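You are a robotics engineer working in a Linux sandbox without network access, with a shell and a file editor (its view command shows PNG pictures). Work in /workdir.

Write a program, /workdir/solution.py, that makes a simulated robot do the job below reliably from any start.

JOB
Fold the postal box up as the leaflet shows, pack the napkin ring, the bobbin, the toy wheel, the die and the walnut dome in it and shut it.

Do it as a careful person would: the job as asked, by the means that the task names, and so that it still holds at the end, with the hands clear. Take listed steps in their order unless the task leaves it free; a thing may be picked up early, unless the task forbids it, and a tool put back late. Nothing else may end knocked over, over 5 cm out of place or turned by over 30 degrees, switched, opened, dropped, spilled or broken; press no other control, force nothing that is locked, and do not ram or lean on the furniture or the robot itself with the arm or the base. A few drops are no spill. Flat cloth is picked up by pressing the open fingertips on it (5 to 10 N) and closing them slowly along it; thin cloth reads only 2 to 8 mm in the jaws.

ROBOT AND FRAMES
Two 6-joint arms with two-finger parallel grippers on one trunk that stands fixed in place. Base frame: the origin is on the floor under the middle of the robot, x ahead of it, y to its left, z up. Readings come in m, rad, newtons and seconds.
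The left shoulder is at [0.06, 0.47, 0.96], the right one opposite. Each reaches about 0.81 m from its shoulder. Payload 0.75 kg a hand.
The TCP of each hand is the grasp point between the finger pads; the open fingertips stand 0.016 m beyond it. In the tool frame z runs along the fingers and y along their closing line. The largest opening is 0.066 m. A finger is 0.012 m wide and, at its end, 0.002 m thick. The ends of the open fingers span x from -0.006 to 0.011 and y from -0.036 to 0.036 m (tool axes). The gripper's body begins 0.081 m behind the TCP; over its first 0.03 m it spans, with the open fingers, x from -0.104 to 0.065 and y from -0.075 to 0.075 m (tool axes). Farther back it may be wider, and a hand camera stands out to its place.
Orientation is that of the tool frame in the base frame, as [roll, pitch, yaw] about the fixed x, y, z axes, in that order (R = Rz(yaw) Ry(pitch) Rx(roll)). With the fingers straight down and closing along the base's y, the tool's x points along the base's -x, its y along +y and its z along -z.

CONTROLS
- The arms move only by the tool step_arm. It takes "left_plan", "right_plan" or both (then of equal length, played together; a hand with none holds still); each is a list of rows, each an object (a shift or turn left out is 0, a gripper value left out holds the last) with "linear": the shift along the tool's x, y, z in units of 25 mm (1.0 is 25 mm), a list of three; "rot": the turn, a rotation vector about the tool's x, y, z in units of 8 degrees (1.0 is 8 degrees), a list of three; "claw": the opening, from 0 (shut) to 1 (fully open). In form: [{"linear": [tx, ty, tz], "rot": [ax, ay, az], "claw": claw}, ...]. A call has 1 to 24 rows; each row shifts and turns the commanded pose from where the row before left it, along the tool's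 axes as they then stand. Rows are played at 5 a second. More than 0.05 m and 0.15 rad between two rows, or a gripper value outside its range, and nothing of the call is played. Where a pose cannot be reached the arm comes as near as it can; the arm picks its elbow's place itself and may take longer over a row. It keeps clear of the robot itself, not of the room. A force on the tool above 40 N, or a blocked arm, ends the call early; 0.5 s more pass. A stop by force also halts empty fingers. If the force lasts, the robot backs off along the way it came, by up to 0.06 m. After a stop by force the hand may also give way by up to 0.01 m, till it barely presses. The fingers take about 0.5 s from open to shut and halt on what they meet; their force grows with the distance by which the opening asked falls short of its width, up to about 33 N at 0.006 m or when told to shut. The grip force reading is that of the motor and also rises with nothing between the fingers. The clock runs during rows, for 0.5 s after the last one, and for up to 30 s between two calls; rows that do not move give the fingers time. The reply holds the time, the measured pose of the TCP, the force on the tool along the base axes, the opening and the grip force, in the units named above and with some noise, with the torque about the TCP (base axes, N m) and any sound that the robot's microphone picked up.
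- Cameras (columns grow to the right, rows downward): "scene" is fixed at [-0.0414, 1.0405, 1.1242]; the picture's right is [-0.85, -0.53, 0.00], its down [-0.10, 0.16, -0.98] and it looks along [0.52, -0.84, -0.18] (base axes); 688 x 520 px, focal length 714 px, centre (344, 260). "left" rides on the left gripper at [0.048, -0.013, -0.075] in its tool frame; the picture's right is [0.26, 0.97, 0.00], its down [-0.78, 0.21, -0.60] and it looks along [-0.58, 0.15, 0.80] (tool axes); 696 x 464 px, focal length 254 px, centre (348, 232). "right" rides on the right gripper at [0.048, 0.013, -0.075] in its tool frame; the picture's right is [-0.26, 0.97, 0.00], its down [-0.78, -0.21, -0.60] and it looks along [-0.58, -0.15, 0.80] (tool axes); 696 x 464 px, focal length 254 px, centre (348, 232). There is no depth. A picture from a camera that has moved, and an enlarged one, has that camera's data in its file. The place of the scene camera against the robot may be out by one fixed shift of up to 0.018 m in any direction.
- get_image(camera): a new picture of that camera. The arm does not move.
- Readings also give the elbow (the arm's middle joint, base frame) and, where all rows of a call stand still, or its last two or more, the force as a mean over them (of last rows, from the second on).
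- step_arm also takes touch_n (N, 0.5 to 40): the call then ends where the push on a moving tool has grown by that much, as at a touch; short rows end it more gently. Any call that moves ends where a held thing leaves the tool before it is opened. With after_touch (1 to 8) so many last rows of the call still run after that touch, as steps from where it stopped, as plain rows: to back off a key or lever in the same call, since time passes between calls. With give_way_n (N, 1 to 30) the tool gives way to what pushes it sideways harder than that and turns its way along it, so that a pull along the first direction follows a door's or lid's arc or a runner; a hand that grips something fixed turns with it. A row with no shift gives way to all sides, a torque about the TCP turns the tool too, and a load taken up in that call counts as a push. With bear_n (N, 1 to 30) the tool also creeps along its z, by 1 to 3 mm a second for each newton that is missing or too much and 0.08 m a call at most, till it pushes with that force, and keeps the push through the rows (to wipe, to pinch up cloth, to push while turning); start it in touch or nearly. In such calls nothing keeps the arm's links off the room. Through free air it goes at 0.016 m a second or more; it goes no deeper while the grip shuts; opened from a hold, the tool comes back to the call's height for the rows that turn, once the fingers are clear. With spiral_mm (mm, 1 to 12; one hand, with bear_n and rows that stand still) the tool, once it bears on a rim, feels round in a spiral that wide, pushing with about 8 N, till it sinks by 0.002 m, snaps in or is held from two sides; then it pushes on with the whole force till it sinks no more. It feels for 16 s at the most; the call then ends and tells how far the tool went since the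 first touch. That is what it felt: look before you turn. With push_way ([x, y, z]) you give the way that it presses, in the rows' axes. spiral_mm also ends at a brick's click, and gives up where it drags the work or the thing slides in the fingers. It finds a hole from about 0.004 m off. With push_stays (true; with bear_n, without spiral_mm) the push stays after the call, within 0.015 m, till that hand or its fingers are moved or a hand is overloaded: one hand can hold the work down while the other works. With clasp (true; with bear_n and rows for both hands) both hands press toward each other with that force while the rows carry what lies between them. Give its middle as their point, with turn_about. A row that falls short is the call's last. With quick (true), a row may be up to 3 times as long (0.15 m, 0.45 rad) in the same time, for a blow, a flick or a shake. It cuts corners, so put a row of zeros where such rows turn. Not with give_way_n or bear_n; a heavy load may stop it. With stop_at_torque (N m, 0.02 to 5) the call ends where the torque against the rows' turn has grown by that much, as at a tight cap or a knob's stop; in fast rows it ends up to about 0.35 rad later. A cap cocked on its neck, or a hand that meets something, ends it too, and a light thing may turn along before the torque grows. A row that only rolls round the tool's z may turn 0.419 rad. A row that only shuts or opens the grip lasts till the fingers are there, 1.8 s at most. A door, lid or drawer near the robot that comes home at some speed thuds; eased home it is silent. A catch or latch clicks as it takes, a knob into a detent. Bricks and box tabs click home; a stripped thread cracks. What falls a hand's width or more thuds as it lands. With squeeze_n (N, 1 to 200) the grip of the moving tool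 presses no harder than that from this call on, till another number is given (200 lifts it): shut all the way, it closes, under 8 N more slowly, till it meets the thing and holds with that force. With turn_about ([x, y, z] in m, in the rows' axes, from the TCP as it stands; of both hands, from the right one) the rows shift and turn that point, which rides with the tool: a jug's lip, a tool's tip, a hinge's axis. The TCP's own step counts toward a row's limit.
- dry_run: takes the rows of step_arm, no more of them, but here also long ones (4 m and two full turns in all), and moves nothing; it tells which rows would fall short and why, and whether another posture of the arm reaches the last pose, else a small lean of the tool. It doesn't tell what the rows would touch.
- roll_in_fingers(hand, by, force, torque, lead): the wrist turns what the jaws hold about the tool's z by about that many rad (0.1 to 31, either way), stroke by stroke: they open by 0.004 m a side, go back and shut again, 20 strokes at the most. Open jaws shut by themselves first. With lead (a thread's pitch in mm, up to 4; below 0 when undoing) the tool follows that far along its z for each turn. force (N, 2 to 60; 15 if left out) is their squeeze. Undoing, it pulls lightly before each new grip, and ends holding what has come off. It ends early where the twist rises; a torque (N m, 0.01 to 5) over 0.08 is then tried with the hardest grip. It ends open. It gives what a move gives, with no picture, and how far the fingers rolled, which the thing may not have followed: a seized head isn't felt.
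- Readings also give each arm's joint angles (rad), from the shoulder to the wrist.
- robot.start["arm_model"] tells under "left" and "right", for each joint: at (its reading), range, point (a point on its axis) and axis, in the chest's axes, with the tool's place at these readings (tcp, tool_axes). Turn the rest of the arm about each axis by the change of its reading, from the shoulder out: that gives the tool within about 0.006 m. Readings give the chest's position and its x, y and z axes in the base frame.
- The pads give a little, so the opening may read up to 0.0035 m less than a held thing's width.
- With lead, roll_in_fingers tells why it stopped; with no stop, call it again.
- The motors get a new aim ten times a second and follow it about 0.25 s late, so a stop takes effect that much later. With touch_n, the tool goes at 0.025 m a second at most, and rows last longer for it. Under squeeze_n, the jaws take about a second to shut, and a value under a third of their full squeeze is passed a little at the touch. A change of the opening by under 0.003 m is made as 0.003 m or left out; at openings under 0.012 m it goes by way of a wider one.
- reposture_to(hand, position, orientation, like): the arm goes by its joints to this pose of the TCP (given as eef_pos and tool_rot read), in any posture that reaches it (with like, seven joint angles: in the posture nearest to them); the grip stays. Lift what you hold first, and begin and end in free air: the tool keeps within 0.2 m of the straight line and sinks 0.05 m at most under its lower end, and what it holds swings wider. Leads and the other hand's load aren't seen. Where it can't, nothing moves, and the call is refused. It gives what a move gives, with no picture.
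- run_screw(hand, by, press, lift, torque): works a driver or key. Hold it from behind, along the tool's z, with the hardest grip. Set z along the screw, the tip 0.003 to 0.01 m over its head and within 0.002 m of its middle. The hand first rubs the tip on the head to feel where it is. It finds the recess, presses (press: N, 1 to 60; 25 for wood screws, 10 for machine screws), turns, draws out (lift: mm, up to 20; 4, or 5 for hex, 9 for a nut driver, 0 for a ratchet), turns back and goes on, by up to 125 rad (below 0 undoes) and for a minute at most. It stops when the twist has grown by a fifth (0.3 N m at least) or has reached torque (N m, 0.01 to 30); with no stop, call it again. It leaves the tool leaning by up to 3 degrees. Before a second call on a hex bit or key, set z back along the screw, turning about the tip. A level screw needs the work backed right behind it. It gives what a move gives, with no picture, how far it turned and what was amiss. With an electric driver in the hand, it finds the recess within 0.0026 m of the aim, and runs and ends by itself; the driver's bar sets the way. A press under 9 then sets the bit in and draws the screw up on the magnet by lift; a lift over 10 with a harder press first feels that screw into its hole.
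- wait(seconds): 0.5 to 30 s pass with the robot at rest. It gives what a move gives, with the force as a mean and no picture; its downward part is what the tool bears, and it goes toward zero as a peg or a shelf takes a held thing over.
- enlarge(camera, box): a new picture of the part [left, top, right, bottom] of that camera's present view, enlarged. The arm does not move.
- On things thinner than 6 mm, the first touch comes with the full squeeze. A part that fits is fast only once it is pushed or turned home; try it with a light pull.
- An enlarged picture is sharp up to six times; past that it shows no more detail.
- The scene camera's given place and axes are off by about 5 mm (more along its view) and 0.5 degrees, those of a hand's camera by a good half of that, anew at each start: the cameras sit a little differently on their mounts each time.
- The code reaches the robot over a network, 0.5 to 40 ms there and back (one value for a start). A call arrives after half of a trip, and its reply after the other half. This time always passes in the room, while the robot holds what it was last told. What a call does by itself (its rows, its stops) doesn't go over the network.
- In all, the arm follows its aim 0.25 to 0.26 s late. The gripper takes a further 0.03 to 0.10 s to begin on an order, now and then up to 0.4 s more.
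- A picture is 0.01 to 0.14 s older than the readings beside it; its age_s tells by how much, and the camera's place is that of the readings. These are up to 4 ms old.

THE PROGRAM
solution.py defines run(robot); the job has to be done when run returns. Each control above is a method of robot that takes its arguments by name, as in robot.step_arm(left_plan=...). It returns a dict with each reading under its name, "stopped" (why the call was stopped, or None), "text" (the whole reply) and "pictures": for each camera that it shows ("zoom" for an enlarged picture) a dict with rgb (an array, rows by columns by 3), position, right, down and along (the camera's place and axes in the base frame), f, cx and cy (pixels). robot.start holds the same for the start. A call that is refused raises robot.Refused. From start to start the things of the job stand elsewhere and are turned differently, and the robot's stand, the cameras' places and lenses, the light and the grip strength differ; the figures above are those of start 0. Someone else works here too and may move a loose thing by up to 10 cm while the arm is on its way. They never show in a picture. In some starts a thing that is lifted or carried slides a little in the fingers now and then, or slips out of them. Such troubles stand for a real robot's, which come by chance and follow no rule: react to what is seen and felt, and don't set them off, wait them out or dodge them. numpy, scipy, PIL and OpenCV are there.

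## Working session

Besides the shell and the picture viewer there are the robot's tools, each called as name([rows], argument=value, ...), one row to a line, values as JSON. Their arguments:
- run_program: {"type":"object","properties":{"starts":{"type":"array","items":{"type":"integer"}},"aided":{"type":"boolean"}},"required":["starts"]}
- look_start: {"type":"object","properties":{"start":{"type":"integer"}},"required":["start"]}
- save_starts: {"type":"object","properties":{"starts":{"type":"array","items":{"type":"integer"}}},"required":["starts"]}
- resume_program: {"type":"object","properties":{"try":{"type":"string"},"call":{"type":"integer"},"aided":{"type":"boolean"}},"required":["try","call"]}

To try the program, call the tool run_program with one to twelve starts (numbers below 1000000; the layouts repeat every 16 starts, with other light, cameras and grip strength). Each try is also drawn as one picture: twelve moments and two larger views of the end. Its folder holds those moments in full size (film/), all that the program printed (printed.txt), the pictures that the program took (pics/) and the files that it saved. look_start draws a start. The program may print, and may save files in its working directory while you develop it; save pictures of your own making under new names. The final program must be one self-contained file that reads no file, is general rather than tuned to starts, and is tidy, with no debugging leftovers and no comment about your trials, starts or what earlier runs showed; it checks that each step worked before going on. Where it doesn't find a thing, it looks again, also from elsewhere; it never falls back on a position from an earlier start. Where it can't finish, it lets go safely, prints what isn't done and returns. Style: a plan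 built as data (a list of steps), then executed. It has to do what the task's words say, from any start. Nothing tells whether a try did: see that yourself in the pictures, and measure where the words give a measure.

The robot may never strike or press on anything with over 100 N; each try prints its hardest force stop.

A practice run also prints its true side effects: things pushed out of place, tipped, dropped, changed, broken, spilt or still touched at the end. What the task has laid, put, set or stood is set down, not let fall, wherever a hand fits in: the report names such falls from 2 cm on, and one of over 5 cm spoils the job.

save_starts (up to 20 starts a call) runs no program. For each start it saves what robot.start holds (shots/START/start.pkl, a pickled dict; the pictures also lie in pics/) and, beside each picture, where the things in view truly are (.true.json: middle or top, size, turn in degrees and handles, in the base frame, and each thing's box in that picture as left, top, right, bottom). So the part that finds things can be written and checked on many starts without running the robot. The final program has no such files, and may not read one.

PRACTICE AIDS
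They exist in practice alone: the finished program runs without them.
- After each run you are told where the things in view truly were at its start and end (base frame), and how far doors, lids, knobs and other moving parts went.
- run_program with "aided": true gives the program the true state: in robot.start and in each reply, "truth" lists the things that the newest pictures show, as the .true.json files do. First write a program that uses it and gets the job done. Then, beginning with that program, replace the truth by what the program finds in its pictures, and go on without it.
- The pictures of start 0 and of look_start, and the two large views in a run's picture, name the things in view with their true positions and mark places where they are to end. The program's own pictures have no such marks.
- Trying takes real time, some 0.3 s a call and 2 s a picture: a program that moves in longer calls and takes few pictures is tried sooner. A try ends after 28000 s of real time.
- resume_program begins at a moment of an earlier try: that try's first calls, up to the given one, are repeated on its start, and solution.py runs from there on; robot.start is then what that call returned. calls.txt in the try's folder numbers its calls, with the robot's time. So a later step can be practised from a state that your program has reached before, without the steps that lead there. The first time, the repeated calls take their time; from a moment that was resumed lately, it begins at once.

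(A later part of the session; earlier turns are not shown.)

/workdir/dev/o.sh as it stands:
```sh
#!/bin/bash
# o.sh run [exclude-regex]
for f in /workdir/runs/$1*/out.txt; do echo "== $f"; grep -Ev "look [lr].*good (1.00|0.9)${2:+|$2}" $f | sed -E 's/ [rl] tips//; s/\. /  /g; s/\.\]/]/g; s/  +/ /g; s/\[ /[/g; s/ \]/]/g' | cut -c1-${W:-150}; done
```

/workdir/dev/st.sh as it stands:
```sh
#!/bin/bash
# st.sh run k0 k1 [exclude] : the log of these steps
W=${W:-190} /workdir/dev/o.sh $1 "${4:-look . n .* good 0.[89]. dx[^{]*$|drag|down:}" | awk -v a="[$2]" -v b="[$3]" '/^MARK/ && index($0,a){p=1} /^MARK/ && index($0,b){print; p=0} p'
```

```bash
cd /workdir; bash dev/st.sh 120_start78 12 15 'zzzz' | cut -c1-220 | head -90
```

```text
MARK 505 989s 877s [12] fold the inner wall to 74 degrees
 route from [0.004 0.482] 98 -> [0.037 0.489] 99 left cost 0.48 score 0.82 {'most': 30} (1, -20)
 route from [0.004 0.482] 98 -> [0.037 0.477] 99 left cost 0.21 score 0.72 {'most': 30} (-1, 10)
 T 509 {front wall: 1}
 515 drag: [52.5 -20.6 2.7] [11.8 17.8 2.5] lag [1 2.6 0.1] F [-9 -4 7] w 55.9/56.0 sq 1
 T 518 {front wall: 0, box: (0.478, 0.032, 98.0, 0)}
 items wal 3.4 0.91 [0.6 -1.5] die 4.4 0.89 [-1.4 0.5] bob 4.4 0.86 [-2.9 -0.5] nap 7.7 0.81 [-0.9 0]
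 items toy 3.4 0.92 [-1.4 1.7] wal 3.4 0.91 [0.6 -1.8] die 4.4 0.89 [-1.4 0.2] bob 4.4 0.86 [-2.9 -0.8] nap 7.7 0.81 [-0.9 -0.3]
 route from [0.035 0.479] 99 -> [0.017 0.477] 99 left cost 0.48 score 0.72 {'most': 30} (1, -20)
 534 drag: [36.6 20.9 1.2] [-3.9 60.2 1.2] lag [0.3 -0.5 0.3] F [9 3 10] w 56.4/56.0 sq 2
 T 537 {box: (0.478, 0.014, 99.0, 0)}
 items bob 2.7 0.92 [-1 0.9] toy 2.9 0.93 [0.5 0.9] wal 2.9 0.91 [1 0.4] die 3.4 0.90 [0 1.9] nap 6.0 0.83 [-0.5 2.9]
 route from [0.016 0.479] 100 -> [0.037 0.477] 99 left cost 0.21 score 0.72 {'most': 30} (-1, 10)
 547 drag: [74.1 13.7 0.7] [35 53.2 0.6] lag [0.7 -0.3 0.8] F [-10 -4 10] w 55.6/56.0 sq 0
 T 550 {box: (0.475, 0.033, 99.0, 0)}
 items wal 3.5 0.90 [-0 -0.7] bob 3.8 0.89 [-3 1.8] die 4.2 0.90 [-2 1.3] nap 8.4 0.79 [-1.5 2.3]
 items toy 3.4 0.92 [-0.3 2.2] wal 3.5 0.90 [0.2 -1.3] bob 3.8 0.89 [-2.8 1.2] die 4.2 0.90 [-1.8 0.7] nap 8.4 0.79 [-1.3 1.7]
 route from [0.035 0.477] 99 -> [0.017 0.477] 99 left cost 0.48 score 0.72 {'most': 30} (1, -20)
 567 drag: [35.5 16.8 0.4] [-3.3 55.9 0.3] lag [0.4 1.2 1.1] F [11 2 14] w 55.1/56.0 sq 0
 T 570 {box: (0.478, 0.014, 99.0, 0)}
 572 look: no fit
 items wal 3.2 0.90 [-0.4 -0.9] bob 3.6 0.90 [-2.4 1.1] die 4.1 0.90 [-2.4 1.1] toy 8.0 0.73 [-0.9 0.6] nap 8.3 0.78 [-1.9 2.1]
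 route from [0.016 0.48] 100 -> [0.037 0.477] 99 left cost 0.21 score 0.72 {'most': 30} (-1, 10)
 580 drag: [73.7 15 0.7] [34.7 54.6 0.7] lag [1.7 -0.6 0.8] F [-12 -2 12] w 55.6/56.0 sq 0
 T 583 {box: (0.474, 0.033, 99.0, 0)}
 items wal 3.3 0.91 [-0.2 -0.5] die 4.1 0.90 [-2.2 1.5] bob 4.2 0.88 [-3.2 2] nap 8.5 0.79 [-1.7 2.5]
 items wal 3.3 0.91 [0.1 -0.8] toy 3.6 0.91 [-0.4 2.7] die 4.1 0.90 [-1.9 1.2] bob 4.2 0.88 [-2.9 1.7] nap 8.5 0.79 [-1.4 2.2]
 route from [0.035 0.476] 99 -> [0.037 0.477] 99 left cost 0.21 score 0.72 {'most': 30} (-1, 10)
 595 look l n 59 good 0.85 dx [-0.1 -0.1 0.3] err [1.8 2.4] 0.2 
 601 drag: [62.1 0.3 0.6] [6.5 0.5 0.8] lag [2.1 -1.9 0.8] F [-7 4 17] w 55.6/56.0 sq 0
 items wal 3.5 0.90 [0.9 -1.2] bob 3.7 0.89 [-1.1 0.8] die 3.8 0.91 [-1.1 0.8] nap 7.2 0.82 [-0.6 1.3]
 items wal 3.5 0.90 [1 -1.4] toy 3.5 0.92 [-1 0.6] bob 3.7 0.89 [-1 0.6] die 3.8 0.91 [-1 0.6] nap 7.2 0.82 [-0.5 1.1]
 route from [0.038 0.475] 99 -> [0.037 0.477] 99 left cost 0.21 score 0.72 {'most': 30} (-1, 10)
 615 look l n 61 good 0.82 dx [-0.1 -0.2 0.1] err [0.9 3] 0.2 
 621 drag: [60.8 -1.8 0.6] [5.4 -1.7 0.7] lag [0.5 -0.2 0.9] F [8 7 10] w 55.4/56.0 sq 0
 626 look: no fit
 items wal 3.4 0.90 [0.6 -0.7] bob 3.7 0.89 [-1.4 1.3] die 4.0 0.90 [-1.4 1.3] nap 7.9 0.81 [-0.9 2.3] toy 8.0 0.74 [-0.4 0.8]
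 route from [0.036 0.477] 99 -> [0.037 0.477] 99 left cost 0.21 score 0.72 {'most': 30} (-1, 10)
 628 look: no fit
 633 drag: [63 0.5 0.9] [7.1 0.6 0.7] lag [0.9 -0.3 0.7] F [-6 -1 12] w 55.9/56.0 sq 0
 638 look: no fit
 items wal 3.4 0.90 [0.6 -1.2] bob 3.4 0.90 [-1.4 0.8] die 3.8 0.91 [-1.4 0.8] nap 7.0 0.82 [-0.9 1.3] toy 7.8 0.75 [0.1 0.3]
 route from [0.036 0.477] 99 -> [0.017 0.477] 99 left cost 0.48 score 0.72 {'most': 30} (1, -20)
 646 drag: [33.6 17.5 0.9] [-6.4 57.2 0.9] lag [1.7 1.1 0.6] F [10 3 11] w 56.4/56.0 sq 1
 T 649 {box: (0.48, 0.012, 100.0, 0)}
 651 look: no fit
 items wal 2.9 0.92 [0.5 -0.3] bob 3.3 0.91 [-1.5 1.7] die 3.9 0.91 [-1.5 1.7] nap 7.4 0.80 [-1 2.7] toy 8.6 0.72 [-0.5 1.2]
 items wal 2.9 0.92 [0.8 -0.6] bob 3.1 0.89 [-1.7 2.4] toy 3.3 0.92 [0.3 1.4] die 3.3 0.88 [-1.2 0.9] nap 7.4 0.80 [-0.7 2.4]
 route from [0.014 0.481] 100 -> [0.037 0.477] 99 left cost 0.21 score 0.72 {'most': 30} (-1, 10)
 668 drag: [77.1 14.9 0.9] [37.6 55.1 0.8] lag [1.1 -0.7 0.7] F [-11 -3 14] w 56.4/56.0 sq 2
 T 671 {left back ear: 88, box: (0.475, 0.035, 99.0, 0)}
 items wal 3.1 0.91 [0.4 -0.7] bob 3.5 0.90 [-2.6 1.8] die 3.7 0.91 [-1.6 1.3] nap 8.4 0.77 [-1.1 2.3]
 items wal 3.1 0.91 [0.4 -1.1] bob 3.5 0.90 [-2.6 1.4] toy 3.5 0.91 [-1.6 0.9] die 3.7 0.91 [-1.6 0.9] nap 8.4 0.77 [-1.1 1.9]
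 route from [0.037 0.477] 99 -> [0.017 0.477] 99 left cost 0.48 score 0.72 {'most': 30} (1, -20)
 688 drag: [35.3 16.4 0.7] [-4.7 55.9 0.8] lag [-0.9 1.6 0.8] F [10 3 12] w 56.2/56.0 sq 0
 T 691 {box: (0.48, 0.015, 100.0, 0)}
 items wal 2.8 0.91 [1 0.1] bob 2.8 0.91 [-3 1.1] die 2.9 0.92 [-1.5 2.1] toy 3.0 0.92 [-1.5 1.1] nap 6.4 0.82 [-1 3.1]
 route from [0.017 0.481] 100 -> [0.037 0.477] 99 left cost 0.21 score 0.72 {'most': 30} (-1, 10)
 700 drag: [71.1 15 0.7] [31.2 54.8 0.6] lag [3.6 0.5 0.8] F [-10 -3 12] w 56.4/56.0 sq 2
 T 703 {box: (0.477, 0.032, 100.0, 0)}
 705 look: no fit
 items wal 3.3 0.90 [0.1 -0.3] bob 3.4 0.90 [-1.9 1.7] die 3.7 0.91 [-1.9 1.7] toy 8.1 0.73 [-0.4 1.2] nap 8.2 0.79 [-1.4 2.7]
 route from [0.033 0.479] 100 -> [0.017 0.477] 99 left cost 0.48 score 0.72 {'most': 30} (1, -20)
 712 drag: [40.3 17.5 1] [1.1 56.9 0.9] lag [-1.9 1.9 0.6] F [11 2 14] w 55.6/56.0 sq 0
 T 715 {box: (0.477, 0.018, 100.0, 0)}
 717 look: no fit
 items wal 3.0 0.91 [0.6 -1.3] bob 3.2 0.90 [-2.4 1.2] die 3.7 0.91 [-1.4 0.7] nap 8.1 0.78 [-0.9 1.7]
 items wal 3.0 0.91 [0.6 -1.6] bob 3.2 0.90 [-2.4 0.9] toy 3.4 0.91 [0.1 1.9] die 3.7 0.91 [-1.4 0.4] nap 8.1 0.78 [-0.9 1.4]
 route from [0.021 0.478] 100 -> [0.037 0.477] 99 left cost 0.21 score 0.72 {'most': 30} (-1, 10)
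 732 drag: [68.4 12.1 0.7] [29.3 52 0.7] lag [2.4 0.9 0.8] F [-11 -2 11] w 55.9/56.0 sq 1
 T 735 {box: (0.478, 0.032, 99.0, 0)}
 737 look: no fit
 items wal 2.8 0.92 [0.5 -0.5] bob 3.4 0.90 [-1.5 1.5] die 3.9 0.90 [-1.5 1.5] nap 7.4 0.81 [-1 2.5] toy 8.5 0.71 [-0.5 1]
 items wal 2.8 0.92 [0.7 -0.9] bob 3.4 0.90 [-1.3 1.1] toy 3.5 0.91 [0.2 2.6] die 3.9 0.90 [-1.3 1.1] nap 7.4 0.81 [-0.8 2.1]
 route from [0.034 0.479] 100 -> [0.037 0.477] 99 left cost 0.21 score 0.72 {'most': 30} (-1, 10)
 747 look l n 61 good 0.82 dx [0.1 -0.1 0.2] err [1.2 2.3] 0.6 
 752 drag: [63.9 0.6 0.8] [8.8 0.9 1] lag [1.6 0.6 0.6] F [-10 -6 11] w 55.1/56.0 sq 0
 items wal 3.2 0.91 [0.5 0.4] die 3.5 0.91 [-1.5 1.9] bob 3.7 0.89 [-1.5 0.9] nap 7.0 0.82 [-1 2.9]
 items wal 3.2 0.91 [0.6 0.2] die 3.5 0.91 [-1.4 1.7] toy 3.7 0.90 [0.1 2.2] bob 3.7 0.89 [-1.4 0.7] nap 7.0 0.82 [-0.9 2.7]
Trying to fold the inner wall to 74 degrees: the box could not be brought into place.
 items bob 2.0 0.93 [-2 2.4] die 2.2 0.93 [-2 2.4] wal 2.6 0.91 [1.5 0.9] toy 3.1 0.93 [-0.5 1.4] nap 7.0 0.76 [-1 2.4]
 route from [0.036 0.478] 99 -> [0.057 0.477] 99 left cost 0.36 score 0.71 {'most': 34} (1, -10)
 772 look l n 61 good 0.80 dx [-0.4 -0.3 0.2] err [1.7 2.3] 0.5 
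 778 drag: [78.8 -1 0.8] [22.4 -0.5 0.9] lag [5 -2.1 0.6] F [-11 -2 17] w 56.4/56.0 sq 2
 T 781 {box: (0.476, 0.048, 99.0, 0)}
 route from [0.05 0.477] 99 -> here left cost 0.36 score 0.29 {'most': 34} (1, -10)
 787 touch: [169.7 0.3 -1] [103.9 0.4 2.5] lag [-0.9 -0.3 -0.6] F [3 3 12] w 65.9/66.0 sq 0
 788 down: [169.8 0.2 -1.1] [104 0.4 2.4] lag [-0 0 -0.5] F [-1 1 19] w 65.9/65.9 sq 0
 789 roll 15 73 47.6: [151 0.6 12.7] [105.9 0.5 1.7] lag [-1 -0.1 1.2] F [5 3 22] w 46.4/47.6 sq 0
 790 roll 28 94 40.1: [139.8 -0 19.3] [105.6 0.1 2] lag [-0.5 0.4 1.6] F [7 5 21] w 38.3/40.1 sq 0
```

```bash
cd /workdir; bash dev/st.sh 120_start81 23 24 'zzzz' | cut -c1-220 | head -70; sed -n 1,250p src/l_plan.py
```

```text
MARK 768 1430s 1066s [23] pack the napkin ring
 route from [0.398 0.33] 49 -> [0.223 0.322] 66 left cost 0.00 score 0.67 {} 
 T 773 {back wall: 31}
 779 drag: [-24.1 45.7 2.8] [-79.4 39.9 2.5] lag [-9.2 -0.8 0] F [7 3 16] w 55.6/56.0 sq 0
 780 drag: [-93.4 54.8 2.8] [-148.2 43.9 2.6] lag [-1.2 -1 0] F [7 -1 18] w 55.9/56.0 sq 0
 781 drag: [-161 64.1 3.2] [-215.5 48.3 3.3] lag [5.2 -1.9 -0.5] F [7 5 11] w 56.7/56.0 sq 0
 T 784 {lid: -2, right back ear: 88, back wall: 27, left back ear: 89, box: (0.389, -0.066, 60.0, 0)}
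 doubt 3.8 784 look l n 358 good 0.88 dx [-51.8 -9.9 -0.7] err [-1.1 3.2] 0.3 {'back wall': (25, 27), 'lid': (1, -2)}
 route from [0.231 0.318] 60 -> [0.283 0.31] 66 left cost 0.00 score 0.67 {} 
 794 drag: [77 -2 0.8] [22.1 -6.8 1.1] lag [1.8 -0.4 0.6] F [-6 0 13] w 55.1/56.0 sq 0
 T 797 {lid: -1, back wall: 28, box: (0.413, -0.031, 63.0, 0)}
 doubt 4.8 797 look r n 261 good 0.89 dx [-3.2 -4.9 -0] err [3.3 1.7] -0.2 {'back wall': (25, 28), 'lid': (1, -1)}
 route from [0.274 0.314] 63 -> here left cost 0.00 score 0.67 {} 
Trying to pack the napkin ring: no hand can bring the napkin ring there.
 items toy 2.3 0.91 [1.1 2.3] wal 3.0 0.91 [0.6 3.3] bob 3.5 0.91 [0.6 1.3] die 29.1 0.20 [-204.4 73.3]
 items toy 2.3 0.91 [1 2.5] wal 3.0 0.91 [0.5 3.5] bob 3.5 0.91 [0.5 1.5] nap 11.7 0.69 [2 -0] die 29.1 0.20 [-204.5 73.5]
 items toy 2.3 0.91 [0.9 2.8] wal 3.0 0.91 [0.4 3.8] die 3.2 0.88 [0.9 0.8] bob 3.5 0.91 [0.4 1.8] nap 11.7 0.69 [1.9 0.3]
 route from [0.275 0.313] 63 -> [0.223 0.322] 66 left cost 0.15 score 0.63 {} 
 817 look r n 64 good 0.89 dx [-0.2 -0.3 -0.1] err [3.1 3.3] -0.1 
 822 drag: [-22.2 8 1.2] [-76.9 5.4 1.1] lag [-2.7 0.9 0.4] F [11 -2 12] w 54.8/56.0 sq 0
 T 825 {lid: -2, back wall: 27, box: (0.386, -0.073, 64.0, 0)}
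 doubt 4.5 825 look r n 304 good 0.87 dx [-6.7 -3.4 0.2] err [5.4 2.8] -0.4 {'back wall': (24, 27), 'lid': (1, -2)}
 route from [0.228 0.326] 64 -> [0.243 0.31] 66 left cost 0.15 score 0.63 {} 
 834 drag: [48.5 9.1 1.3] [-6.6 7.7 1.3] lag [-1.6 0.6 0.2] F [-9 0 10] w 55.1/56.0 sq 0
 T 837 {lid: -1, box: (0.388, -0.052, 65.0, 0)}
 doubt 5.3 837 look r n 208 good 0.80 dx [5.4 1.1 -0.2] err [1.6 1.9] 1.1 {'back wall': (24, 27), 'lid': (1, -1)}
 route from [0.241 0.31] 66 -> here left cost 0.15 score 0.63 {} 
Trying to pack the napkin ring: no hand can bring the napkin ring there.
 doubt 4.2 842 look: no fit
 items wal 2.4 0.92 [2.3 2.7] bob 2.8 0.93 [0.3 0.2] toy 3.1 0.88 [2.3 2.7] die 5.4 0.79 [3.3 4.2]
 items wal 2.4 0.92 [1.9 3] bob 2.8 0.93 [-0.1 0.5] toy 3.1 0.88 [1.9 3] die 5.4 0.79 [2.9 4.5] nap 13.4 0.68 [1.4 0.5]
 route from [0.243 0.311] 66 -> [0.223 0.322] 66 left cost 0.30 score 0.63 {} 
 860 drag: [6.2 -4.1 1] [-48.6 -4 0.8] lag [-1.3 0.4 0.6] F [10 -0 11] w 54.8/56.0 sq 0
 T 863 {lid: -2, box: (0.385, -0.073, 65.0, 0)}
 doubt 4.6 863 look r n 305 good 0.88 dx [-3.4 1.5 0.2] err [4.7 3.3] 0.1 {'back wall': (24, 27), 'lid': (2, -2)}
 route from [0.227 0.324] 65 -> [0.223 0.322] 66 left cost 0.30 score 0.63 {} 
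 872 drag: [26.2 1.8 1.1] [-28.9 1.2 0.9] lag [-1.5 1.3 0.5] F [8 -6 13] w 55.1/56.0 sq 0
 T 875 {back wall: 26, box: (0.381, -0.074, 66.0, 0)}
 doubt 4.2 875 look r n 255 good 0.86 dx [4.1 -0.8 -0.3] err [3.9 2.6] -0.3 {'back wall': (24, 26), 'lid': (1, -2)}
 route from [0.223 0.322] 66 -> here left cost 0.30 score 0.63 {} 
Trying to pack the napkin ring: no hand can bring the napkin ring there.
 items toy 2.0 0.92 [0.7 1.4] wal 3.0 0.91 [0.7 2.9] bob 3.6 0.91 [0.2 0.4]
 items toy 2.0 0.92 [0.3 2.2] wal 3.0 0.91 [0.3 3.7] bob 3.6 0.91 [-0.2 1.2] die 4.4 0.83 [-0.7 1.2] nap 7.5 0.80 [0.3 -1.3]
 route from [0.223 0.321] 66 -> [0.223 0.31] 66 left cost 0.45 score 0.63 {} 
 892 drag: [31 4.2 0.7] [-25.2 4.6 0.7] lag [1 5.8 0.8] F [-4 -7 16] w 56.2/56.0 sq 2
 T 895 {box: (0.378, -0.069, 65.0, 0)}
 doubt 4.8 895 look r n 258 good 0.86 dx [-1.2 0.1 -0] err [4.2 1.7] 0.4 {'back wall': (24, 26), 'lid': (1, -2)}
 route from [0.223 0.317] 65 -> [0.223 0.322] 66 left cost 0.45 score 0.63 {} 
 904 drag: [26.3 -2.2 0.8] [-29.6 -2.6 0.9] lag [-1.3 -2.5 0.7] F [5 3 9] w 55.9/56.0 sq 0
 doubt 4.9 907 look r n 262 good 0.88 dx [0.6 -0.2 -0] err [3.1 2.4] 0.4 {'back wall': (24, 26), 'lid': (1, -2)}
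 route from [0.223 0.319] 65 -> here left cost 0.45 score 0.63 {} 
Trying to pack the napkin ring: no hand can bring the napkin ring there.
 items toy 2.6 0.90 [2.8 2] wal 2.9 0.90 [1.3 2] bob 3.0 0.93 [0.8 1] die 29.8 0.17 [3.3 -3]
 items toy 2.6 0.90 [2.6 2.6] wal 2.9 0.90 [1.1 2.6] bob 3.0 0.93 [0.6 1.6] die 4.7 0.82 [-0.4 0.6] nap 7.2 0.75 [1.1 -0.4]
 route from [0.224 0.318] 65 -> [0.223 0.322] 66 left cost 0.60 score 0.64 {} 
 925 drag: [25.9 -4.9 0.9] [-30 -5.3 1] lag [0.1 1.3 0.5] F [1 4 8] w 55.9/56.0 sq 0
 T 928 {box: (0.384, -0.075, 65.0, 0)}
 doubt 4.9 928 look r n 252 good 0.89 dx [-0.7 1.7 0] err [3.6 2.8] 0.3 {'back wall': (24, 26), 'lid': (1, -2)}
 route from [0.224 0.325] 65 -> [0.223 0.322] 66 left cost 0.60 score 0.64 {} 
 937 drag: [28.4 2.9 0.8] [-27.5 2.9 0.8] lag [-0.9 -0.6 0.7] F [-3 -3 3] w 55.9/56.0 sq 0
 T 941 {box: (0.379, -0.072, 66.0, 0)}
 doubt 4.8 941 look r n 284 good 0.87 dx [-3 -2.6 0.1] err [5.9 3.3] -0.8 {'back wall': (23, 26), 'lid': (2, -2)}
 route from [0.224 0.32] 65 -> here left cost 0.60 score 0.64 {} 
Trying to pack the napkin ring: no hand can bring the napkin ring there.
 items toy 2.6 0.90 [2.1 1.5] wal 2.8 0.91 [2.1 1.5] bob 3.4 0.92 [0.1 0.5] die 29.5 0.18 [1.1 -0.5]
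 items toy 2.6 0.90 [2.4 1.8] wal 2.8 0.91 [2.4 1.8] bob 3.4 0.92 [0.4 0.8] die 6.5 0.74 [5.9 2.8] nap 26.4 0.30 [-0.6 0.3]
 956 look l n 21 good 0.52 UNSOUND dx [0.5 1 -0.3] err [3.1 3.9] -0.2 
 items toy 2.6 0.90 [2.4 1.8] wal 2.8 0.91 [2.4 1.8] bob 3.4 0.92 [0.4 0.8] die 6.5 0.74 [5.9 2.8] nap 26.4 0.30 [-0.6 0.3]
 items toy 2.6 0.90 [2.1 1.8] wal 2.8 0.91 [2.1 1.8] bob 3.4 0.92 [0.1 0.8] die 6.5 0.74 [5.6 2.8] nap 12.6 0.66 [1.6 -0.7]
 route from [0.223 0.318] 66 -> [0.223 0.322] 66 left cost 0.75 score 0.63 {} 


# ---------------------------------------------------------------- where the box has to lie for each step

ENOUGH = 0.15                                                   # the least score at which a way is taken


def fitness(way, hand, places, world, solids):
    """How well a hand can go a way with the box at each place; 1 is ample room in the joints and all round."""
    t, B = box_frame(places)
    fit = np.full(len(places), -1.0)
    wrists = placed(way.p - 0.2 * way.R[..., 2], t, B) - shoulder(hand)
    i = np.flatnonzero((wrists ** 2).sum(2).max(1) < 0.602 ** 2)
    if len(i):
        p, R = placed(way.p, t[i], B[i]), B[i, None] @ way.R
        q = inverse(hand, p, R)
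        fit[i] = np.minimum(joint_margin(q) / 0.12, -distance(placed(way.support, t[i], B[i]), [world.table]).max(1) / 0.012)
        p, R, q, i = (part[fit[i] > 0] for part in (p, R, q, i))
    if len(i):
        gaps = np.minimum(distance(placed(way.outline, t[i], B[i]), solids).min(1),
                          distance(link_points(hand, q, p, R), solids).min((1, 2)) - 0.035)
        fit[i] = np.minimum(fit[i], gaps / 0.015)
    return np.minimum(fit, 1.3) - way.cost


def best_ways(ways, places, world, solids):
    """For each place the best score, and the numbers of that way and of its hand."""
    front = int(level(world.place[2]) @ (shoulder("right") - shoulder("left")) > 0)
    best, choice, known = np.full(len(places), -1.0), np.zeros((len(places), 2), int), {}
    for k in np.argsort([way.cost for way in ways]):
        way = ways[k]
        if not all(len(suit) for _, suit, _ in way.helpers):
            continue
        for h in {None: (0, 1), "left": (0,), "right": (1,), "front": (front,), "back": (1 - front,)}[way.role]:
            i = np.flatnonzero(best < 1.3 - way.cost)
            score = fitness(way, HANDS[h], places[i], world, solids)
            for n, (holders, suit, _) in enumerate(way.helpers):
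                if (h, n) not in known:
                    known[h, n] = np.array([fitness(other, HANDS[1 - h], places, world, solids) for other in holders])
                score = np.minimum(score, known[h, n][suit][:, i].max(0)) + 0.01 * score
            better = score > best[i]
            best[i[better]], choice[i[better]] = score[better], (k, h)
    return best, choice


def chosen(world, ways, choice):
    """The way with these numbers, and for each task of the other hand the best way that keeps clear of this arm."""
    def score(holder, links):
        fit = fitness(holder, other, world.place[None], world, world.fixed)[0]
        gap = cdist(placed(BODY, holder.p, holder.R).reshape(-1, 3), links.reshape(-1, 3)).min()
        return fit > 0, min(fit, (gap - 0.045) / 0.02 - holder.cost)

    way, other, (t, B) = ways[choice[0]], HANDS[1 - choice[1]], box_frame(world.place)
    way.hand, p, R = HANDS[choice[1]], placed(way.p, t, B), B @ way.R
    links = world.point_in_box(link_points(way.hand, inverse(way.hand, p, R), p, R))
    way.holders = [max((holders[k] for k in suit), key=lambda holder: score(holder, links[during]))
                   for holders, suit, during in way.helpers]
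    for holder in way.holders:
        holder.hand = other
    return way


def card_points(angles):
    """Points along the card's cut edges and over its panels, box frame."""
    frames = panel_frames(angles)
    grid = np.array(list(product(np.arange(-320, 180, 30), np.arange(-120, 121, 30)))) * MM
    return np.vstack([edge_points(angles, slice(None, None, 6))[0]] + [
        grid[inside(PANELS[name]["poly"], grid)] @ R[:, :2].T + t for name, (R, t) in frames.items()])


def lying(stages, places, world):
    """How well the card lies at each place, at all these angles: clear of what stands round it, its base on the table."""
    t, B = box_frame(places)
    over = distance(placed(np.c_[PANELS["base"]["poly"], np.zeros(4)], t, B), [world.table]).max(1)
    pts = np.unique(np.vstack([card_points(angles) for angles in stages]).round(4), axis=0)
    return np.minimum(distance(placed(pts, t, B), world.fixed).min(1) / 0.012, 0.95 - over / 0.07)


def stages_of(step, angles):
    """The card's angles before a step, half way and after it. Any stroke may take its panel past the upright."""
    after = step.result(angles)
    upright = [bent(angles, step.name, 90)] if isinstance(step, Fold) else []
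    return [angles, {name: (angles[name] + after[name]) / 2 for name in angles}, after, *upright]


def low_points(angles, ways=()):
    """Where the card and the hands come as low as the things stand, box frame."""
    pts = np.vstack([card_points(angles), *(way.outline for way in ways)])
    return pts[pts[:, 2] < 0.042]


class Planner:
    """Chooses a place of the box for each step, gets it there, and clears the things out of its way."""

    def __init__(self, world):
        self.world, self.known, self.tables, self.reaches = world, {}, {}, {}
        self.passed_on, self.failed = set(), []
        centre, axes_of, half, _ = world.table

        def grid(margin, *steps):
            spans = (np.arange(margin - size, size - margin, step) for size, step in zip(half, steps))
            return centre[:2] + np.array(list(product(*spans))) @ axes_of[:2, :2].T

        square = np.arctan2(*axes_of[1::-1, 0])
        square += np.pi * (abs(wrap(square - world.place[2])) > np.pi / 2)
        headings = {round(wrap(square + a * DEG - world.place[2]) / (4 * DEG)) for a in (-20, -10, 0, 10, 20)}
        places = np.array([(*spot, world.place[2] + k * 4 * DEG) for spot in grid(0.05, 0.02, 0.012) for k in headings])
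        far = np.array([np.linalg.norm(places[:, :2] - shoulder(hand)[:2], axis=1) for hand in HANDS])
        near = (far.min(0) < 0.7) & (far.max(0) < 0.9)
        self.places = places[near & (lying([dict.fromkeys(NAMES[1:], 90 * DEG)], places, world) > 0.45)]
        spots = grid(0.04, 0.02, 0.02)
        room = distance(np.c_[spots, np.full(len(spots), TABLE + 0.045)], world.fixed)
        self.nooks = spots[(room > 0) & (room <= 0.045)]
        self.spots = spots[(room > 0.045) & (np.linalg.norm(spots - world.place[:2] - 0.25 * level(square)[:2], axis=1) < 0.45)]

    def ways(self, step, angles):
        key = step, *(round(a / (6 * DEG)) for a in angles.values())
            self.known[key] = step.ways(angles)
            for way in self.known[key]:
                way.cost += sum(0.15 for failed, R in self.failed if failed is step and np.abs(way.R[1] - R).max() < 0.08)

    def distrust(self, step, way):
        """Prefer other ways to one that has failed."""
        self.failed.append((step, way.R[1]))
        self.known, self.tables = ({key: value for key, value in kept.items() if key[0] is not step}
                                   for kept in (self.known, self.tables))

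    def scores(self, step, angles, places, slack=0.0):
        """The step's ways, with the best score and the choice among them at each place."""
        ways, lies = self.ways(step, angles), lying(stages_of(step, angles), places, self.world) + slack
        score, choice = np.full(len(lies), -1.0), np.zeros((len(lies), 2), int)
        if isinstance(step, Pack):
            score = step.scores(self.world, ways, angles, places) if step.name in self.world.items else lies
        else:
            score[lies > 0], choice[lies > 0] = best_ways(ways, places[lies > 0], self.world, self.world.fixed)
        return ways, np.minimum(score, lies), choice

    def room_left(self, ways, choice, angles, places, names):
        """How far the card and the hand stay from each of these things, at each place."""
        t, B = box_frame(places)
        at = np.einsum("kni,nij->nkj", np.array([self.world.items[name] for name in names]).reshape(-1, 1, 3) - t, B)
        gaps = cKDTree(low_points(angles)[:, :2]).query(at[..., :2])[0]
        for k in np.unique(choice[:, 0]):
            pts, i = ways[k].outline[ways[k].outline[:, 2] < 0.042, :2], choice[:, 0] == k
            gaps[i] = np.minimum(gaps[i], cKDTree(pts).query(at[i, :, :2])[0])
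        return gaps

    def route(self, steps, stuck=(), drags=0):
        """For each step a place of the box, the way that suits there, the card's angles and the cost."""
        world, places, names = self.world, np.vstack([self.world.place, self.places]), list(self.world.items)
        moved = np.array(list(product((0, 1), repeat=len(names))), bool).reshape(2 ** len(names), -1)
        value = (0.4 * moved.sum(1) ** 2 + moved @ [50 * (name in stuck) for name in names])[:, None]
        apart, spin = cdist(places[:, :2], places[:, :2]), cdist(places[:, 2:], places[:, 2:])
        efforts = np.where(spin <= 1.8 * apart, 0.8 + 2 * apart + spin, 30).astype("f4") * ~np.eye(len(places), dtype=bool)
        last = np.zeros(1, int)
        angles, stages, stay, loaded = world.angles, [], True, bool(world.packed)
        for step in steps:
            key = step, *(at.tobytes() for at in world.items.values() if isinstance(step, Pack))
            if key not in self.tables:
                self.tables[key] = angles, *self.scores(step, angles, self.places)
            planned, ways, score, choice = self.tables[key]
            here = self.scores(step, planned if stages else angles, places[:1], 0.5) if stay else (ways, [-1], choice[:1])
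            score, choice, stay = np.r_[here[1], score], np.vstack([here[2], choice]), here[1][0] > ENOUGH
            i = np.flatnonzero(score >= min(ENOUGH, score.max()))
            cost = np.where(score[i] > ENOUGH, (1.3 - np.minimum(score[i], 1.3)) ** 3, 8 + 12 * (score[i] <= 0))
            gaps = np.vstack([self.room_left(w, choice[k], angles, places[k], names) + slack
                              for w, k, slack in ((here[0], i[i == 0], 0.008), (ways, i[i > 0], 0))])
            moving = efforts[i][:, last] * np.float32(1 + loaded + max(drags - 1, 0) * (not stages))
            before = np.array([(moving + row).argmin(1) for row in value.astype("f4")])
            value = np.take_along_axis(value, before, 1) + moving[np.arange(len(i)), before]
            value += cost + 40 * (~moved @ (gaps < 0.04).T)
            stages.append((i, before, cost, (here[0], ways), choice, angles))
            angles, last = step.result(angles), i
            if isinstance(step, Pack):
                moved, loaded = moved | (np.array(names) == step.name), True
        (subset, k), route = np.unravel_index(value.argmin(), value.shape), []
        for i, before, cost, ways, choice, angles in stages[::-1]:
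            route.insert(0, (places[i[k]], ways[int(i[k] > 0)], choice[i[k]], angles, cost[k]))
            k = before[subset, k]
        return route

    def taken(self, route):
        """The table's ground that the card and the low parts of the hands need along a route."""
        last = self.world.place
        pts = [placed(low_points(self.world.angles), *box_frame(last))]
        for place, ways, choice, angles, _ in route:
            pts.append(placed(low_points(angles, [ways[choice[0]]]), *box_frame(place)))
            between = np.linspace(last, place, int(np.linalg.norm((place - last)[:2]) / 0.03) + 2)[1:-1]
            pts += list(placed(low_points(angles), *box_frame(between)))
            last = place
        return cKDTree(np.vstack(pts)[:, :2])

    def reach(self, hand, lean):
        """How well a hand, at a lean, can hold a thing on each spot of the bare table."""
        if (hand, lean) not in self.reaches:
            p, R = holding("walnut dome", self.spots, lean, YAWS)
            score = np.minimum(joint_margin(inverse(hand, p, R)[..., None, :]) / 0.12, 1.3)
            i, j = np.nonzero(score > 0)
            score[i, j] = np.minimum(score[i, j], distance(placed(CORNERS, p[i, j], R[j]), self.world.fixed).min(1) / 0.02)
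            self.reaches[hand, lean] = score.max(1) * (1 - (lean / 72) ** 2)
        return self.reaches[hand, lean]

    def free_spots(self, name, route=(), apart=0.068):
        others = np.array([at[:2] for other, at in self.world.items.items() if other != name] + [(9, 9)])
        return (cdist(self.spots, others).min(1) > apart) & (self.taken(route).query(self.spots)[0] > 0.048)

    def stand(self, name, merit, onward):
        """Stand a thing on the spot of the highest merit that it can be brought to and taken on from."""
        world, best = self.world, (0, None)
        options, was = picks(world, name), world.items[name]
        can = np.max([np.minimum(score.max(), self.reach(*key)) for key, (score, _) in options.items()] + [0 * merit], 0)
        merit = np.where((can > 0) & (merit > 0), merit + np.minimum(can, 0.6), 0) - np.linalg.norm(self.spots - was[:2], axis=1)
        for k in np.argsort(-merit)[:40]:
            choice = merit[k] > 0 and best[0] < 0.5 and transport(world, name, options, self.spots[k])
            if choice:
                world.items[name] = np.r_[self.spots[k], choice[4]]
                best = max(best, (min(choice[0], onward()), k), key=lambda option: option[0])
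                world.items[name] = was
        return best[1] is not None and carry(world, name, self.spots[best[1]])

    def park(self, name, route, packing):
        """Stand a thing off a route's ground, best where it is handy for packing, or else where the other hand can take it."""
        def easily():
            now = max((score.max() - abs(lean) / 150 for (_, lean), (score, _) in picks(self.world, name).items()), default=0)
            return max(now / 5, min(now, self.scores(packing[0], packing[1][3], packing[1][0][None])[1][0]))

        keys = list(product(HANDS, LEANS))
        reach = np.max([self.reach(*key) for key in keys], 0)
        handy = np.maximum(np.max([self.reach(*key) - abs(key[1]) / 100 for key in keys], 0), 0.25 * reach)
        handy /= 1 + (cdist(self.spots, np.vstack([self.nooks, self.spots[reach < 0.2]])) < 0.09).sum(1) / 15   # open ground is better
        turns = [k for k in range(len(route) - 1, 0, -1) if (route[k][0] != route[k - 1][0]).any()]
        for stages, apart in [(len(route), 0.068), *((k, 0.057) for k in [len(route), *turns, 1])]:
            if self.stand(name, handy * self.free_spots(name, route[:stages], apart), easily):
                return True
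        if name in self.passed_on:
            return False
        self.passed_on.add(name)
        tried, handy = picks(self.world, name), handy * self.free_spots(name, route[:1], 0.057)
        onward = np.max([np.minimum(self.reach(*key), np.minimum(self.reach(*key), handy).max())
                         for key in keys if key not in tried] + [0 * handy], 0)
        return self.stand(name, onward * self.free_spots(name), easily)

    def free(self, name, route, packing):
        """Get a thing out of a nook, or else take away one of the things that hem it in."""
        items = self.world.items
        near = sorted((np.linalg.norm((at - items[name])[:2]), other) for other, at in items.items() if other != name)
        return self.world.closely(self.park, name, route, packing[name]) or any(
            self.park(other, route, packing[other]) for apart, other in near if apart < 0.11)
```

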